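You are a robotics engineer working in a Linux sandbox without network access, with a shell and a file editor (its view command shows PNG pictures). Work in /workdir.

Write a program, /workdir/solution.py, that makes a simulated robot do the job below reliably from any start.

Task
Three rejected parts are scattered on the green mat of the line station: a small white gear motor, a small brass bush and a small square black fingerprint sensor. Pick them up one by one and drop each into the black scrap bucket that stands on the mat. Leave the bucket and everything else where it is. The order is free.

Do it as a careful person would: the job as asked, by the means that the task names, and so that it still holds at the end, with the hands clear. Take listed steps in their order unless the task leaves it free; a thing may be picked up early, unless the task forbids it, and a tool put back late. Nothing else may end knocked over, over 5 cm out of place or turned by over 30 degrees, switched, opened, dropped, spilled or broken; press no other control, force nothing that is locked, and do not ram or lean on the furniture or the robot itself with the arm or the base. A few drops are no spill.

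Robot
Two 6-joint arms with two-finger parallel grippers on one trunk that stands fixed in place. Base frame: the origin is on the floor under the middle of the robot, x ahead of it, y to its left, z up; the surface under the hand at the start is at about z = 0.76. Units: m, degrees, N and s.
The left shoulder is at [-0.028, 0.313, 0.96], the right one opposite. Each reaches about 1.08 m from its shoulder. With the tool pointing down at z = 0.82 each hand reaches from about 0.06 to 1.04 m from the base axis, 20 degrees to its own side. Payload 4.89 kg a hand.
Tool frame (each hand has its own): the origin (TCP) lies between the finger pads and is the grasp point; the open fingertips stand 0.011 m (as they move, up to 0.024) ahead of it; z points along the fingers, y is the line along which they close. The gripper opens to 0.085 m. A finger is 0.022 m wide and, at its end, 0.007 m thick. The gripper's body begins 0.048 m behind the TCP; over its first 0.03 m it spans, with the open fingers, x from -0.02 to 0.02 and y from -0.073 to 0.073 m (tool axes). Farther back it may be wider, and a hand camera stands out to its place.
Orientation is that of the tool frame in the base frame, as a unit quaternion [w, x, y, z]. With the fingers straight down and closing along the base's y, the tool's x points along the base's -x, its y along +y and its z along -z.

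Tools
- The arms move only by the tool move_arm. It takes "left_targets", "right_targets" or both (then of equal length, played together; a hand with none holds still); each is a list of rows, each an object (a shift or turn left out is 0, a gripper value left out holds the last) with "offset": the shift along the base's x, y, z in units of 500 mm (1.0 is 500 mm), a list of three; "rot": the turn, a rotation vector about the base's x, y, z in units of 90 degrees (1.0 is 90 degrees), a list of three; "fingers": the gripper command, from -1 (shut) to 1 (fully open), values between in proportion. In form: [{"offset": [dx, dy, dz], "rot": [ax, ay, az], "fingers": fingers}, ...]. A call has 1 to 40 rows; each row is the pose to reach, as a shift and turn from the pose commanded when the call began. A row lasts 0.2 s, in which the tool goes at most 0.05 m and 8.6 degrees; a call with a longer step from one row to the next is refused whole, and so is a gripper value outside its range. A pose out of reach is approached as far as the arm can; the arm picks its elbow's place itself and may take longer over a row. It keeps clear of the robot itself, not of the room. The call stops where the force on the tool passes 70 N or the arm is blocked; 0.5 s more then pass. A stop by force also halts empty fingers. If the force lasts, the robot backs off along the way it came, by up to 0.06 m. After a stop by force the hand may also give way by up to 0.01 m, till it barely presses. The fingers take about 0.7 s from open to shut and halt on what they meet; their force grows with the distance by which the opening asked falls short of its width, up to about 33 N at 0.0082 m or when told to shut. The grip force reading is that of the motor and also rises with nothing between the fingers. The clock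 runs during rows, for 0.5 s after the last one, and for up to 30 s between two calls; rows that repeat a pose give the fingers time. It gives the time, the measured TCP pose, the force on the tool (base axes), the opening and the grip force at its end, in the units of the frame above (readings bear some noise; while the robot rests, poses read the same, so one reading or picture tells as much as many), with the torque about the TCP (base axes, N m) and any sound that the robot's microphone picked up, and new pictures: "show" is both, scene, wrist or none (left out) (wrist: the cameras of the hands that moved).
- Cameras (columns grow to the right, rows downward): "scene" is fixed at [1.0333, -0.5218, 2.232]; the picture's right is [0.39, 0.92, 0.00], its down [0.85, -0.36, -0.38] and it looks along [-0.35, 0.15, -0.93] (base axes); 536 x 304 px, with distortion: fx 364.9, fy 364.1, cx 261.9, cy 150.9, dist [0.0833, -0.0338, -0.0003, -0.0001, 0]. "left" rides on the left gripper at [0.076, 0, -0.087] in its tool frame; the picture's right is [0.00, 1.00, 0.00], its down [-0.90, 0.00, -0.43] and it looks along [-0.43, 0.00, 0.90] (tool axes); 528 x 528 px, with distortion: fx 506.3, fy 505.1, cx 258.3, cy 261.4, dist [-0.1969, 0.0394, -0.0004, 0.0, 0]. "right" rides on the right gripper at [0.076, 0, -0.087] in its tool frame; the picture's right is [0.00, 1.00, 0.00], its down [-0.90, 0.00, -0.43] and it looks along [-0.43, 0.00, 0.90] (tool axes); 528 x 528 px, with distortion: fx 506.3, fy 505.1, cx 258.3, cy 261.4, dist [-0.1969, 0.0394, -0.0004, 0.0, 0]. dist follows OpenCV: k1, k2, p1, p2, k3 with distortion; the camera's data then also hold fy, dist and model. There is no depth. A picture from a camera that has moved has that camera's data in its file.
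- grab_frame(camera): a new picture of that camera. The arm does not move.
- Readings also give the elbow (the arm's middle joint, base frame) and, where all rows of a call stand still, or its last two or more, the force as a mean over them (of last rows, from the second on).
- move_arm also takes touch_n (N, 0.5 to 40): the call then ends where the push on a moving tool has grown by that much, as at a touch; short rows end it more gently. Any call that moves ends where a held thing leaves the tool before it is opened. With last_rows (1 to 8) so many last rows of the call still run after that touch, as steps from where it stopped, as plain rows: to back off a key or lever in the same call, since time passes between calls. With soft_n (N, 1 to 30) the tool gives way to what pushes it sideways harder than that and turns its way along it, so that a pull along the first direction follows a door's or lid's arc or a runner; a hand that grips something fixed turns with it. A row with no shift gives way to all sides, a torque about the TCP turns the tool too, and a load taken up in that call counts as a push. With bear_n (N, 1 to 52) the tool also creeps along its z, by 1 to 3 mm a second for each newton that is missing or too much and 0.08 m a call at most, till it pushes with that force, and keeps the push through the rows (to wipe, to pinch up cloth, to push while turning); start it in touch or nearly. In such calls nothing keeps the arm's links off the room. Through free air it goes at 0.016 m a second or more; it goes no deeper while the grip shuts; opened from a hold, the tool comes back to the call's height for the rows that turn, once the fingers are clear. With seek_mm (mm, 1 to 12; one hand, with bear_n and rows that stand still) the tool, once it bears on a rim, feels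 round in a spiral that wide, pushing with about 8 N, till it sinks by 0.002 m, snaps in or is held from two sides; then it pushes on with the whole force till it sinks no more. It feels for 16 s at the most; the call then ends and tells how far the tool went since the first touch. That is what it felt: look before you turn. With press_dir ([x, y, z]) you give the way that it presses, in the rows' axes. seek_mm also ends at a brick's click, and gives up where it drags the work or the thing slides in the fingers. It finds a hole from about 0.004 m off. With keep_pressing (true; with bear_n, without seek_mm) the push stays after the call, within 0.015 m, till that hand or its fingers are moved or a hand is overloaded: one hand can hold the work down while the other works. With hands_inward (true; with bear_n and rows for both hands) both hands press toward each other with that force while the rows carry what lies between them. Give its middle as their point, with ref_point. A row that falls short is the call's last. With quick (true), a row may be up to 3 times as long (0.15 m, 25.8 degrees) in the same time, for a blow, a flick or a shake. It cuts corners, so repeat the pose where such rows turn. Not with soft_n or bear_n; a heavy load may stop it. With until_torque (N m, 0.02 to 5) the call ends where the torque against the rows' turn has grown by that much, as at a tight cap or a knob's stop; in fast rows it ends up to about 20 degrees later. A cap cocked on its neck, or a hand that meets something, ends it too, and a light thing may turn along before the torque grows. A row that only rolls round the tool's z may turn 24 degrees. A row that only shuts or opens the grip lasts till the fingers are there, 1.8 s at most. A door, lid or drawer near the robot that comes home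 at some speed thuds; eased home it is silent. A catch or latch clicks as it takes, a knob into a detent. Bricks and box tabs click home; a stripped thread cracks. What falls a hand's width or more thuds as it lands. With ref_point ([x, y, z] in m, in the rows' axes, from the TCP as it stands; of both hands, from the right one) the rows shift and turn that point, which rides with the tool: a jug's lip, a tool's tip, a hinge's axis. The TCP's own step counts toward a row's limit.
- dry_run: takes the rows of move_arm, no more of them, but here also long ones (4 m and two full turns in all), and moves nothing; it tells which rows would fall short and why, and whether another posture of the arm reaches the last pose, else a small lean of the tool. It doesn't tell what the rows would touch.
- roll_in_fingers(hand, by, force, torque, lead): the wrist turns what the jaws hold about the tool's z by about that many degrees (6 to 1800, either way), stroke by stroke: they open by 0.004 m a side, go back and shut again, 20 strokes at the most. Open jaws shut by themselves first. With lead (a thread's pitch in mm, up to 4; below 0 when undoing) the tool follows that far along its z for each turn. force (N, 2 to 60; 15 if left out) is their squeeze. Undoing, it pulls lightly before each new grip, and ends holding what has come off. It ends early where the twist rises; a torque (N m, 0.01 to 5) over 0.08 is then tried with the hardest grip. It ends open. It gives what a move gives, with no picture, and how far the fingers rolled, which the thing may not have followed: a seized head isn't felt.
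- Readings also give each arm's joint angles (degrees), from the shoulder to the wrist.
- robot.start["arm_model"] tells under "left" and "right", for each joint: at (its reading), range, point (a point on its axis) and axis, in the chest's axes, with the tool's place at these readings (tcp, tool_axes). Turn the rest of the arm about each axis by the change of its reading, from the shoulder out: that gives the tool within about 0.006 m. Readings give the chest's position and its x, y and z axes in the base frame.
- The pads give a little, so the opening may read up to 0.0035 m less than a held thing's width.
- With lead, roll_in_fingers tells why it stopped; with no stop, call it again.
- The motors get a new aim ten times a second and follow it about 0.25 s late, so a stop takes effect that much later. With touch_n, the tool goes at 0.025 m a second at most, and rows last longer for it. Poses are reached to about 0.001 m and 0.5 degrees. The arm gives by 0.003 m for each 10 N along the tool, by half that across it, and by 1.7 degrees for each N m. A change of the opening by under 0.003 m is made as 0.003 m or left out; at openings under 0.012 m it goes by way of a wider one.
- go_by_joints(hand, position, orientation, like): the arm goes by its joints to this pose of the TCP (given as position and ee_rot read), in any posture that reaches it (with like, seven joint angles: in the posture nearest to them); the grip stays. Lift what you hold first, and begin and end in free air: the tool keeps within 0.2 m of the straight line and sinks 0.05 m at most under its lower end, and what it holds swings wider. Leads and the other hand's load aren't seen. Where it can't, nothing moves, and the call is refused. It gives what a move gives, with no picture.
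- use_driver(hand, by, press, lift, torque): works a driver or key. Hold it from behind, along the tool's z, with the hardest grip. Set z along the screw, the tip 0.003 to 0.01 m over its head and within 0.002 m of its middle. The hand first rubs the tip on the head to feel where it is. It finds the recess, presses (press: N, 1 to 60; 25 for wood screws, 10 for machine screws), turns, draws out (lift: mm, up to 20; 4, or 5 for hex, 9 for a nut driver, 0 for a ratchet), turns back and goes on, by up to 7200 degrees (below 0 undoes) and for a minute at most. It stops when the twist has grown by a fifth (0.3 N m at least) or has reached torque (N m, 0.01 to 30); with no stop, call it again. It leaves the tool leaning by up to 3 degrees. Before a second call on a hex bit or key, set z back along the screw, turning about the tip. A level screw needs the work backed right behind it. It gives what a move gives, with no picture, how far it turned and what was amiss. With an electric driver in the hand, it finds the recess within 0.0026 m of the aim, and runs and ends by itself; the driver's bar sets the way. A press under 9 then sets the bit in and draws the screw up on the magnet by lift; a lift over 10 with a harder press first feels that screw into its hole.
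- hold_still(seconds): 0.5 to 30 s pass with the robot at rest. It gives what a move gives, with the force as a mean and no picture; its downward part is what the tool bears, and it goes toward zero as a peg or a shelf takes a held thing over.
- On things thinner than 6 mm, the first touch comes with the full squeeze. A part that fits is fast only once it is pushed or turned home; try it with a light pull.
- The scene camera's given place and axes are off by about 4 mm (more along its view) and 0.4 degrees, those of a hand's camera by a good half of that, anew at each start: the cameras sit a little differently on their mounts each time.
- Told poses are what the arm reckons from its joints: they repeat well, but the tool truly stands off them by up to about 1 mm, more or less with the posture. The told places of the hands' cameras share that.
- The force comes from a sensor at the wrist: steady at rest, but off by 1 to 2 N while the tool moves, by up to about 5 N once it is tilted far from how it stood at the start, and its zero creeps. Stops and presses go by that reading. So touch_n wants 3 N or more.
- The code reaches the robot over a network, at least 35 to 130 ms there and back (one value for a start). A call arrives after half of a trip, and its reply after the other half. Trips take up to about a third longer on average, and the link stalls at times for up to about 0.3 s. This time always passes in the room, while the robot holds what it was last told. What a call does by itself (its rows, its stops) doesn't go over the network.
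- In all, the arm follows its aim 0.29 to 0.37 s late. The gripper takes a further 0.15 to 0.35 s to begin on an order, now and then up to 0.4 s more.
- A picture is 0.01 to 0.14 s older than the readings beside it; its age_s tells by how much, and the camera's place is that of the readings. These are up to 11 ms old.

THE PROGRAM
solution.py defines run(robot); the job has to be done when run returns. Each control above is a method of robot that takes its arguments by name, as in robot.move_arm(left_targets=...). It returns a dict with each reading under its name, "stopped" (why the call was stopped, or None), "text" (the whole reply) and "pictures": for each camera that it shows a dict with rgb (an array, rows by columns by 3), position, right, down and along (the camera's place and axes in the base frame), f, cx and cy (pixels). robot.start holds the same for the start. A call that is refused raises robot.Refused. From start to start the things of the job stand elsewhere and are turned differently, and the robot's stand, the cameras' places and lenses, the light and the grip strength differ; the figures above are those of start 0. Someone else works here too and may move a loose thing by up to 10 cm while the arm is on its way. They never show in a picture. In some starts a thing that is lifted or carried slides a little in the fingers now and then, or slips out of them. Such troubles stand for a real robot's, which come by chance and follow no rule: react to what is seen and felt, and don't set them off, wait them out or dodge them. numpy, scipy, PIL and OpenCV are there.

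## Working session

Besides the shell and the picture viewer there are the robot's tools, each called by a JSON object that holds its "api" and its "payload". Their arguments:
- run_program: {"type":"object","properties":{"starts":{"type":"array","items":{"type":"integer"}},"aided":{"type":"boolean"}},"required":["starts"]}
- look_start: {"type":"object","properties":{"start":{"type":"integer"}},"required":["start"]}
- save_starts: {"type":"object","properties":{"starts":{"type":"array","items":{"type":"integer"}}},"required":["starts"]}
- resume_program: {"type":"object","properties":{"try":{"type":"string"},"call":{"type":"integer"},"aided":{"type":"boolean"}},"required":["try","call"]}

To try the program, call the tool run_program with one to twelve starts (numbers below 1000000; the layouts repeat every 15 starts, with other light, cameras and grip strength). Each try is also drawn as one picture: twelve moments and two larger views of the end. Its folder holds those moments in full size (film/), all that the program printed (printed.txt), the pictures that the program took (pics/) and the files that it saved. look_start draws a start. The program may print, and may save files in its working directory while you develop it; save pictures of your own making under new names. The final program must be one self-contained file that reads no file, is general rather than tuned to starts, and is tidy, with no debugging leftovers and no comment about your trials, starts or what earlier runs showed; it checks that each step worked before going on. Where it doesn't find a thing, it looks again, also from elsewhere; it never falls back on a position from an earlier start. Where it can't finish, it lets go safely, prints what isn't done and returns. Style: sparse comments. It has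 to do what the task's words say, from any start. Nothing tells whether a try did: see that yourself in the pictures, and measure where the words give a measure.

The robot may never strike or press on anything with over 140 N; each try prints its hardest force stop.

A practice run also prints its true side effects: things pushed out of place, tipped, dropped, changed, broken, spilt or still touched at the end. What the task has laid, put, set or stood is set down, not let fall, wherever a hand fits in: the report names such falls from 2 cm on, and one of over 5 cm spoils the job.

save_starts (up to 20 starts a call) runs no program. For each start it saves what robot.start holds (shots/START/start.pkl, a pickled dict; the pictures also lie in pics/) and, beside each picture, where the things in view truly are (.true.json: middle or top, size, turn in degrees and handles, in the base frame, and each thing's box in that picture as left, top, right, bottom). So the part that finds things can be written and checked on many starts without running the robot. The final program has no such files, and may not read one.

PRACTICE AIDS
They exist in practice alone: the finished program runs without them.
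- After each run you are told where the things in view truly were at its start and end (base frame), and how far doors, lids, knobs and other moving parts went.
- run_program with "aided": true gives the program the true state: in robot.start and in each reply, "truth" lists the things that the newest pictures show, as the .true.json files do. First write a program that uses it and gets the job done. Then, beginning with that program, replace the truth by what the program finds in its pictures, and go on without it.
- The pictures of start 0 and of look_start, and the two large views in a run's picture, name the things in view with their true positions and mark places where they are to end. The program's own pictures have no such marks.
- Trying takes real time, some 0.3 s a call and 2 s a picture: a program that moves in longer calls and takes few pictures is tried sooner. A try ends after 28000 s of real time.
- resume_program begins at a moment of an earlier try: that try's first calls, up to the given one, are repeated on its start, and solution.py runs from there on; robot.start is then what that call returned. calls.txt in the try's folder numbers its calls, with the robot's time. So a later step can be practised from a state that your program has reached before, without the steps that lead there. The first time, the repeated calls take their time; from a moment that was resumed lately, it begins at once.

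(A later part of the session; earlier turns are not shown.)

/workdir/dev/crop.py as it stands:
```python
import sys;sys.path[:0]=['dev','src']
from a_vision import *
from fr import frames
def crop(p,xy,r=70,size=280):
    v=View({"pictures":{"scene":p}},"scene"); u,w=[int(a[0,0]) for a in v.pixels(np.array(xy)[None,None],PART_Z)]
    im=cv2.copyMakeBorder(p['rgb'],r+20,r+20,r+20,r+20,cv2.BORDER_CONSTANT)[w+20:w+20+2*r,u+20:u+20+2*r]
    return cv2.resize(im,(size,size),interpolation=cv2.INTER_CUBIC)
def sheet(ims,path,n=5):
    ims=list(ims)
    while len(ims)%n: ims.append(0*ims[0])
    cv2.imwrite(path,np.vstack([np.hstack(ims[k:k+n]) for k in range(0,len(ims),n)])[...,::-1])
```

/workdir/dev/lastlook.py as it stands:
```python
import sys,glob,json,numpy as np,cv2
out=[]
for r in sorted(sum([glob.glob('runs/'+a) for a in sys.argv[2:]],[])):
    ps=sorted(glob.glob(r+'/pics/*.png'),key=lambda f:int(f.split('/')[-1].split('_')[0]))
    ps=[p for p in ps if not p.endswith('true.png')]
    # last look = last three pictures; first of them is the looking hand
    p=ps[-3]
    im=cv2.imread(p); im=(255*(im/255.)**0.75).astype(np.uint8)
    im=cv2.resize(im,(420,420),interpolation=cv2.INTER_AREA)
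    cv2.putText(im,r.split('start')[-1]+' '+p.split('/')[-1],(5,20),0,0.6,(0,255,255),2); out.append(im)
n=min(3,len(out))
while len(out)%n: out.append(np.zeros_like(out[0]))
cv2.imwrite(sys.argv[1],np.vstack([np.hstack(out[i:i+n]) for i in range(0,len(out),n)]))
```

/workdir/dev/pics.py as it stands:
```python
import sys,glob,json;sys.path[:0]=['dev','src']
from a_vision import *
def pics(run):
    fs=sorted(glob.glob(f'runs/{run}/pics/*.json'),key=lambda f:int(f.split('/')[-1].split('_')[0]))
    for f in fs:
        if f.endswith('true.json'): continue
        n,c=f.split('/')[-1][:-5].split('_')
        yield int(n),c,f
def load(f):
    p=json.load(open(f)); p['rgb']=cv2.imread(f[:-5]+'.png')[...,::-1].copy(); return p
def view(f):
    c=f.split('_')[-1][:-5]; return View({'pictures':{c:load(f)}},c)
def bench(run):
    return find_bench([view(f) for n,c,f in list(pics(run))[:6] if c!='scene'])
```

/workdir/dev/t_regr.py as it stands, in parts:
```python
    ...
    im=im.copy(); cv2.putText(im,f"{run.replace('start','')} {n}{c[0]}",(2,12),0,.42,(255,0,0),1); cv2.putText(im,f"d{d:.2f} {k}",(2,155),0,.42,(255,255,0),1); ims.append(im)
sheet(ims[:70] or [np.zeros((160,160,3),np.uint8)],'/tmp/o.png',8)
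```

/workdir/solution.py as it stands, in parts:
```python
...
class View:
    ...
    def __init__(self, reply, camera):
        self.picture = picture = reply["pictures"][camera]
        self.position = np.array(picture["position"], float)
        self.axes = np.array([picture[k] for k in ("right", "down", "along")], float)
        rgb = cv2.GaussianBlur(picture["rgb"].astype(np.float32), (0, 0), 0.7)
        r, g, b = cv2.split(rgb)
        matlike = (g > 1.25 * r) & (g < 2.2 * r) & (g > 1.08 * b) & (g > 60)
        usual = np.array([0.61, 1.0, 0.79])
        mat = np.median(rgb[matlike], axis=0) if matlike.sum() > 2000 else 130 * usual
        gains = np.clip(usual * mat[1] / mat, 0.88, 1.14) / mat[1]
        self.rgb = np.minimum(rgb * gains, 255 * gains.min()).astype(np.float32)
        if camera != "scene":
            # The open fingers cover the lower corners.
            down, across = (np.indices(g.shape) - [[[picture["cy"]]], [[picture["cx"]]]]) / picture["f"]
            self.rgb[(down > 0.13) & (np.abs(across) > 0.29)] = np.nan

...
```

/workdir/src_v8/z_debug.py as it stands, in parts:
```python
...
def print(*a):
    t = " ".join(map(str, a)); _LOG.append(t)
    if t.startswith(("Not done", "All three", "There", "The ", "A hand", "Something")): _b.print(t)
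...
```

{"api": "run_program", "payload": {"starts": [7017,7018,7019,7020,7021,7022,7023,7024,7025,7026,7027,7028]}}

```text
start 7017: the program ran to its end; ended at 174 s after 127 calls; force stops 0; side effects: none; picture: runs/034_start7017/film.png
truly, at the start (base frame, m): gear motor middle [0.649, -0.16, 0.771], turned -4.0 degrees; scrap bin middle [0.654, -0.483, 0.895], turned -136.0 degrees; brass bush middle [0.414, -0.331, 0.768], turned -98.0 degrees; fingerprint sensor middle [0.441, -0.745, 0.766], turned 130.0 degrees
truly, at the end (base frame, m): gear motor middle [0.602, -0.471, 0.78], turned -12.0 degrees; scrap bin middle [0.654, -0.483, 0.895], turned -136.0 degrees; brass bush middle [0.649, -0.514, 0.772], turned -161.0 degrees; fingerprint sensor middle [0.634, -0.488, 0.77], turned 116.0 degrees
All three parts are in the scrap bucket.

start 7018: the program ran to its end; ended at 235 s after 159 calls; force stops 0; side effects: none; picture: runs/034_start7018/film.png
truly, at the start (base frame, m): gear motor middle [0.377, -0.051, 0.771], turned 15.0 degrees; scrap bin middle [0.509, -0.26, 0.895], turned -69.0 degrees; brass bush middle [0.611, -0.003, 0.768], turned -69.0 degrees; fingerprint sensor middle [0.63, -0.449, 0.766], turned 29.0 degrees
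truly, at the end (base frame, m): gear motor middle [0.546, -0.297, 0.775], turned -156.0 degrees; scrap bin middle [0.509, -0.26, 0.895], turned -69.0 degrees; brass bush middle [0.583, -0.297, 0.772], turned 116.0 degrees; fingerprint sensor middle [0.587, -0.266, 0.77], turned 47.0 degrees
The brass bush no longer lies where it was seen.
The fingers did not get hold of the brass bush.
All three parts are in the scrap bucket.

start 7019: the program ran to its end; ended at 199 s after 145 calls; force stops 0; side effects: none; picture: runs/034_start7019/film.png
truly, at the start (base frame, m): gear motor middle [0.405, -0.182, 0.771], turned 9.0 degrees; scrap bin middle [0.541, -0.441, 0.895], turned -91.0 degrees; brass bush middle [0.466, -0.052, 0.768], turned -160.0 degrees; fingerprint sensor middle [0.392, -0.524, 0.766], turned -84.0 degrees
truly, at the end (base frame, m): gear motor middle [0.563, -0.423, 0.775], turned -169.0 degrees; scrap bin middle [0.541, -0.441, 0.895], turned -91.0 degrees; brass bush middle [0.578, -0.488, 0.775], turned 102.0 degrees; fingerprint sensor middle [0.529, -0.48, 0.77], turned 36.0 degrees
All three parts are in the scrap bucket.

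start 7020: the program ran to its end; ended at 174 s after 115 calls; force stops 0; side effects: none; picture: runs/034_start7020/film.png
truly, at the start (base frame, m): gear motor middle [0.573, -0.024, 0.771], turned 173.0 degrees; scrap bin middle [0.786, -0.401, 0.895], turned 80.0 degrees; brass bush middle [0.471, -0.403, 0.768], turned -132.0 degrees; fingerprint sensor middle [0.605, -0.629, 0.766], turned -73.0 degrees
truly, at the end (base frame, m): gear motor middle [0.726, -0.379, 0.775], turned 151.0 degrees; scrap bin middle [0.786, -0.401, 0.895], turned 80.0 degrees
All three parts are in the scrap bucket.

start 7021: the program ran to its end; ended at 439 s after 359 calls; force stops 0; side effects: none; picture: runs/034_start7021/film.png
truly, at the start (base frame, m): gear motor middle [0.499, 0.0, 0.771], turned 92.0 degrees; scrap bin middle [0.494, -0.28, 0.895], turned -85.0 degrees; brass bush middle [0.332, -0.132, 0.768], turned -121.0 degrees; fingerprint sensor middle [0.391, -0.466, 0.766], turned -141.0 degrees
truly, at the end (base frame, m): gear motor middle [0.46, -0.31, 0.775], turned 121.0 degrees; scrap bin middle [0.493, -0.28, 0.895], turned -85.0 degrees; fingerprint sensor middle [0.565, -0.319, 0.776], turned -73.0 degrees
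The fingerprint sensor slipped out of the fingers.
The fingerprint sensor slipped out of the fingers.
The fingerprint sensor no longer lies where it was seen.
The fingers did not get hold of the fingerprint sensor.
The gear motor slipped out of the fingers.
The gear motor slipped out of the fingers.
All three parts are in the scrap bucket.

start 7022: the program ran to its end; ended at 191 s after 147 calls; force stops 0; side effects: none; picture: runs/034_start7022/film.png
truly, at the start (base frame, m): gear motor middle [0.369, -0.081, 0.771], turned -117.0 degrees; scrap bin middle [0.467, -0.379, 0.895], turned -8.0 degrees; brass bush middle [0.354, -0.175, 0.768], turned 114.0 degrees; fingerprint sensor middle [0.443, -0.737, 0.766], turned 147.0 degrees
truly, at the end (base frame, m): gear motor middle [0.491, -0.388, 0.775], turned -56.0 degrees; scrap bin middle [0.467, -0.379, 0.895], turned -8.0 degrees; brass bush middle [0.396, -0.406, 0.775], turned -147.0 degrees; fingerprint sensor middle [0.493, -0.452, 0.776], turned -157.0 degrees
All three parts are in the scrap bucket.

start 7023: the program ran to its end; ended at 210 s after 153 calls; force stops 0; side effects: none; picture: runs/034_start7023/film.png
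truly, at the start (base frame, m): gear motor middle [0.524, -0.278, 0.771], turned -157.0 degrees; scrap bin middle [0.622, -0.462, 0.895], turned -94.0 degrees; brass bush middle [0.35, -0.33, 0.768], turned -19.0 degrees; fingerprint sensor middle [0.424, -0.741, 0.766], turned 119.0 degrees
truly, at the end (base frame, m): gear motor middle [0.613, -0.475, 0.775], turned -125.0 degrees; scrap bin middle [0.622, -0.462, 0.895], turned -94.0 degrees; brass bush middle [0.635, -0.542, 0.775], turned -105.0 degrees; fingerprint sensor middle [0.609, -0.52, 0.77], turned -109.0 degrees
The fingerprint sensor no longer lies where it was seen.
The fingers did not get hold of the fingerprint sensor.
All three parts are in the scrap bucket.

start 7024: the program ran to its end; ended at 199 s after 131 calls; force stops 0; side effects: none; picture: runs/034_start7024/film.png
truly, at the start (base frame, m): gear motor middle [0.436, -0.212, 0.771], turned -151.0 degrees; scrap bin middle [0.642, -0.493, 0.895], turned -176.0 degrees; brass bush middle [0.642, -0.255, 0.768], turned 142.0 degrees; fingerprint sensor middle [0.367, -0.728, 0.766], turned 63.0 degrees
truly, at the end (base frame, m): gear motor middle [0.646, -0.499, 0.775], turned -147.0 degrees; scrap bin middle [0.642, -0.493, 0.895], turned -176.0 degrees; fingerprint sensor middle [0.6, -0.506, 0.776], turned -15.0 degrees
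The gear motor no longer lies where it was seen.
The fingers did not get hold of the gear motor.
All three parts are in the scrap bucket.

start 7025: the program ran to its end; ended at 191 s after 141 calls; force stops 0; side effects: none; picture: runs/034_start7025/film.png
truly, at the start (base frame, m): gear motor middle [0.768, -0.216, 0.771], turned -38.0 degrees; scrap bin middle [0.549, -0.38, 0.895], turned 97.0 degrees; brass bush middle [0.429, -0.165, 0.768], turned 116.0 degrees; fingerprint sensor middle [0.434, -0.648, 0.766], turned 88.0 degrees
truly, at the end (base frame, m): gear motor middle [0.606, -0.393, 0.78], turned -37.0 degrees; scrap bin middle [0.549, -0.38, 0.895], turned 97.0 degrees; brass bush middle [0.614, -0.341, 0.775], turned 58.0 degrees; fingerprint sensor middle [0.595, -0.357, 0.77], turned 85.0 degrees
All three parts are in the scrap bucket.

start 7026: the program ran to its end; ended at 389 s after 265 calls; force stops 0; side effects: none; picture: runs/034_start7026/film.png
truly, at the start (base frame, m): gear motor middle [0.389, -0.1, 0.771], turned 177.0 degrees; scrap bin middle [0.613, -0.403, 0.895], turned 96.0 degrees; brass bush middle [0.384, -0.191, 0.768], turned -15.0 degrees; fingerprint sensor middle [0.353, -0.888, 0.766], turned -126.0 degrees
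truly, at the end (base frame, m): gear motor middle [0.589, -0.35, 0.775], turned -6.0 degrees; scrap bin middle [0.613, -0.403, 0.895], turned 96.0 degrees; brass bush middle [0.652, -0.451, 0.775], turned 16.0 degrees; fingerprint sensor middle [0.644, -0.432, 0.776], turned -158.0 degrees
The fingerprint sensor slipped out of the fingers.
The fingerprint sensor slipped out of the fingers.
The fingerprint sensor slipped out of the fingers.
The fingerprint sensor slipped out of the fingers.
The gear motor slipped out of the fingers.
All three parts are in the scrap bucket.

start 7027: the program ran to its end; ended at 222 s after 159 calls; force stops 0; side effects: none; picture: runs/034_start7027/film.png
truly, at the start (base frame, m): gear motor middle [0.427, -0.01, 0.771], turned -24.0 degrees; scrap bin middle [0.627, -0.453, 0.895], turned 106.0 degrees; brass bush middle [0.495, -0.134, 0.768], turned 40.0 degrees; fingerprint sensor middle [0.35, -0.616, 0.766], turned -80.0 degrees
truly, at the end (base frame, m): gear motor middle [0.672, -0.414, 0.78], turned -144.0 degrees; scrap bin middle [0.627, -0.453, 0.895], turned 106.0 degrees; brass bush middle [0.686, -0.478, 0.772], turned 49.0 degrees; fingerprint sensor middle [0.623, -0.468, 0.77], turned -104.0 degrees
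The gear motor slipped out of the fingers.
All three parts are in the scrap bucket.

start 7028: the program ran to its end; ended at 183 s after 139 calls; force stops 0; side effects: none; picture: runs/034_start7028/film.png
truly, at the start (base frame, m): gear motor middle [0.723, -0.47, 0.771], turned -129.0 degrees; scrap bin middle [0.425, -0.535, 0.895], turned -86.0 degrees; brass bush middle [0.454, -0.165, 0.768], turned 9.0 degrees; fingerprint sensor middle [0.594, -0.811, 0.766], turned -113.0 degrees
truly, at the end (base frame, m): gear motor middle [0.459, -0.511, 0.775], turned -107.0 degrees; scrap bin middle [0.425, -0.535, 0.895], turned -86.0 degrees; brass bush middle [0.404, -0.594, 0.772], turned 89.0 degrees
All three parts are in the scrap bucket.
```

```bash
cd /workdir && md5sum solution.py solution_v8_clean.py runs/034_start7028/solution.py && python3 dev/lastlook.py dev/out.png '034_start7020' '034_start7021' '034_start7024' '034_start7028'
```

```text
db641e6e20f892d4e80b61e18b10dbcd  solution.py
db641e6e20f892d4e80b61e18b10dbcd  solution_v8_clean.py
db641e6e20f892d4e80b61e18b10dbcd  runs/034_start7028/solution.py
```

View /workdir/dev/out.png

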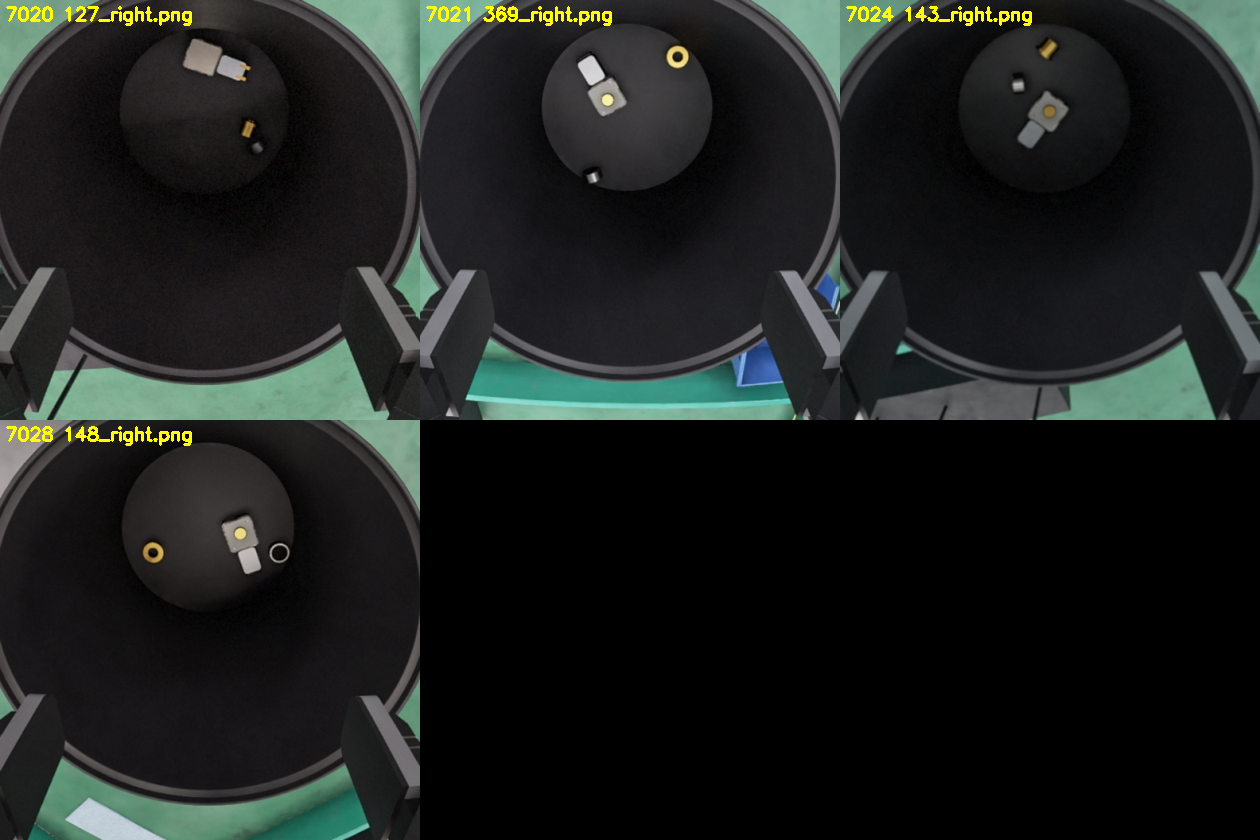

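{"api": "run_program", "payload": {"starts": [7029,7030,7031]}}

```text
start 7029: the program ran to its end; ended at 177 s after 127 calls; force stops 0; side effects: none; picture: runs/035_start7029/film.png
truly, at the start (base frame, m): gear motor middle [0.562, -0.279, 0.771], turned -79.0 degrees; scrap bin middle [0.671, -0.476, 0.895], turned 70.0 degrees; brass bush middle [0.591, -0.139, 0.768], turned -126.0 degrees; fingerprint sensor middle [0.405, -0.916, 0.766], turned -120.0 degrees
truly, at the end (base frame, m): gear motor middle [0.68, -0.471, 0.787], turned -79.0 degrees; scrap bin middle [0.671, -0.476, 0.895], turned 70.0 degrees; brass bush middle [0.66, -0.523, 0.772], turned -104.0 degrees
All three parts are in the scrap bucket.

start 7030: the program ran to its end; ended at 178 s after 127 calls; force stops 0; side effects: none; picture: runs/035_start7030/film.png
truly, at the start (base frame, m): gear motor middle [0.565, -0.352, 0.771], turned 42.0 degrees; scrap bin middle [0.755, -0.471, 0.895], turned -171.0 degrees; brass bush middle [0.715, -0.304, 0.768], turned -178.0 degrees; fingerprint sensor middle [0.419, -0.725, 0.766], turned -121.0 degrees
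truly, at the end (base frame, m): gear motor middle [0.796, -0.462, 0.775], turned -23.0 degrees; scrap bin middle [0.755, -0.471, 0.895], turned -171.0 degrees; brass bush middle [0.744, -0.395, 0.775], turned -16.0 degrees; fingerprint sensor middle [0.758, -0.551, 0.77], turned -117.0 degrees
All three parts are in the scrap bucket.

start 7031: the program ran to its end; ended at 175 s after 115 calls; force stops 0; side effects: none; picture: runs/035_start7031/film.png
truly, at the start (base frame, m): gear motor middle [0.546, -0.019, 0.771], turned 157.0 degrees; scrap bin middle [0.725, -0.338, 0.895], turned -82.0 degrees; brass bush middle [0.441, -0.114, 0.768], turned -48.0 degrees; fingerprint sensor middle [0.639, -0.721, 0.766], turned 38.0 degrees
truly, at the end (base frame, m): gear motor middle [0.679, -0.325, 0.78], turned -61.0 degrees; scrap bin middle [0.725, -0.338, 0.895], turned -82.0 degrees; brass bush middle [0.748, -0.35, 0.772], turned -63.0 degrees; fingerprint sensor middle [0.751, -0.291, 0.77], turned -124.0 degrees
All three parts are in the scrap bucket.
```

```bash
cd /workdir && cat > /tmp/t5.py <<'E'
import sys;sys.path[:0]=['dev','src']
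from pics import *
from crop import crop,sheet
run='035_start7029'; ims=[]
for n,c,f in pics(run):
    if c=='scene': continue
    p=load(f)
    if np.linalg.norm(np.array(p['position'][:2])-[0.58,-0.48])<0.04 and p['position'][2]>1.15 and n:
        im=crop(p,(0.671,-0.476),115,400); im=(255*(im/255.)**0.65).astype(np.uint8)
        cv2.putText(im,f'{n} {c}',(3,15),0,.5,(255,255,0),1); ims.append(im)
print(len(ims)); sheet(ims,'/tmp/o.png',3)
E
python3 /tmp/t5.py; cat runs/034_*/printed.txt runs/035_*/printed.txt | sort | uniq -c; md5sum solution.py runs/035_start7031/solution.py
```

```text
5
     15 All three parts are in the scrap bucket.
      1 The brass bush no longer lies where it was seen.
      2 The fingerprint sensor no longer lies where it was seen.
      6 The fingerprint sensor slipped out of the fingers.
      1 The fingers did not get hold of the brass bush.
      2 The fingers did not get hold of the fingerprint sensor.
      1 The fingers did not get hold of the gear motor.
      1 The gear motor no longer lies where it was seen.
      4 The gear motor slipped out of the fingers.
db641e6e20f892d4e80b61e18b10dbcd  solution.py
db641e6e20f892d4e80b61e18b10dbcd  runs/035_start7031/solution.py
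```

View /tmp/o.png

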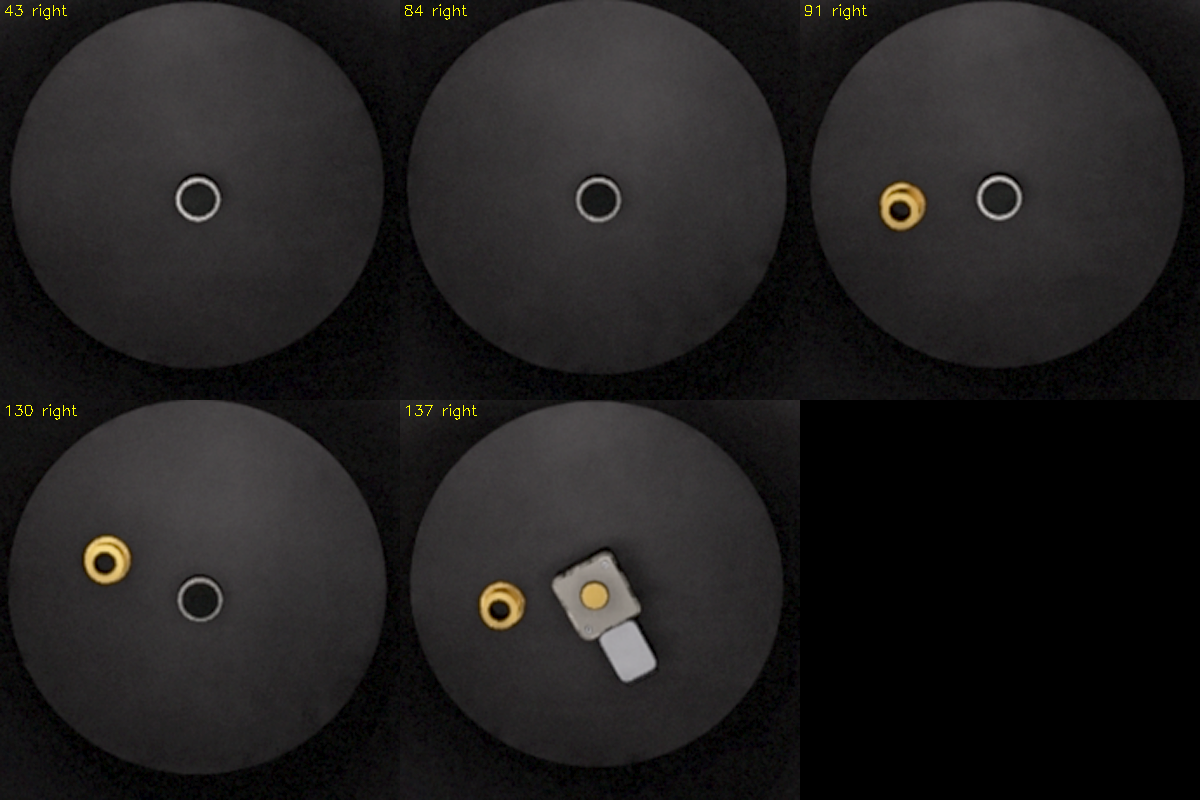

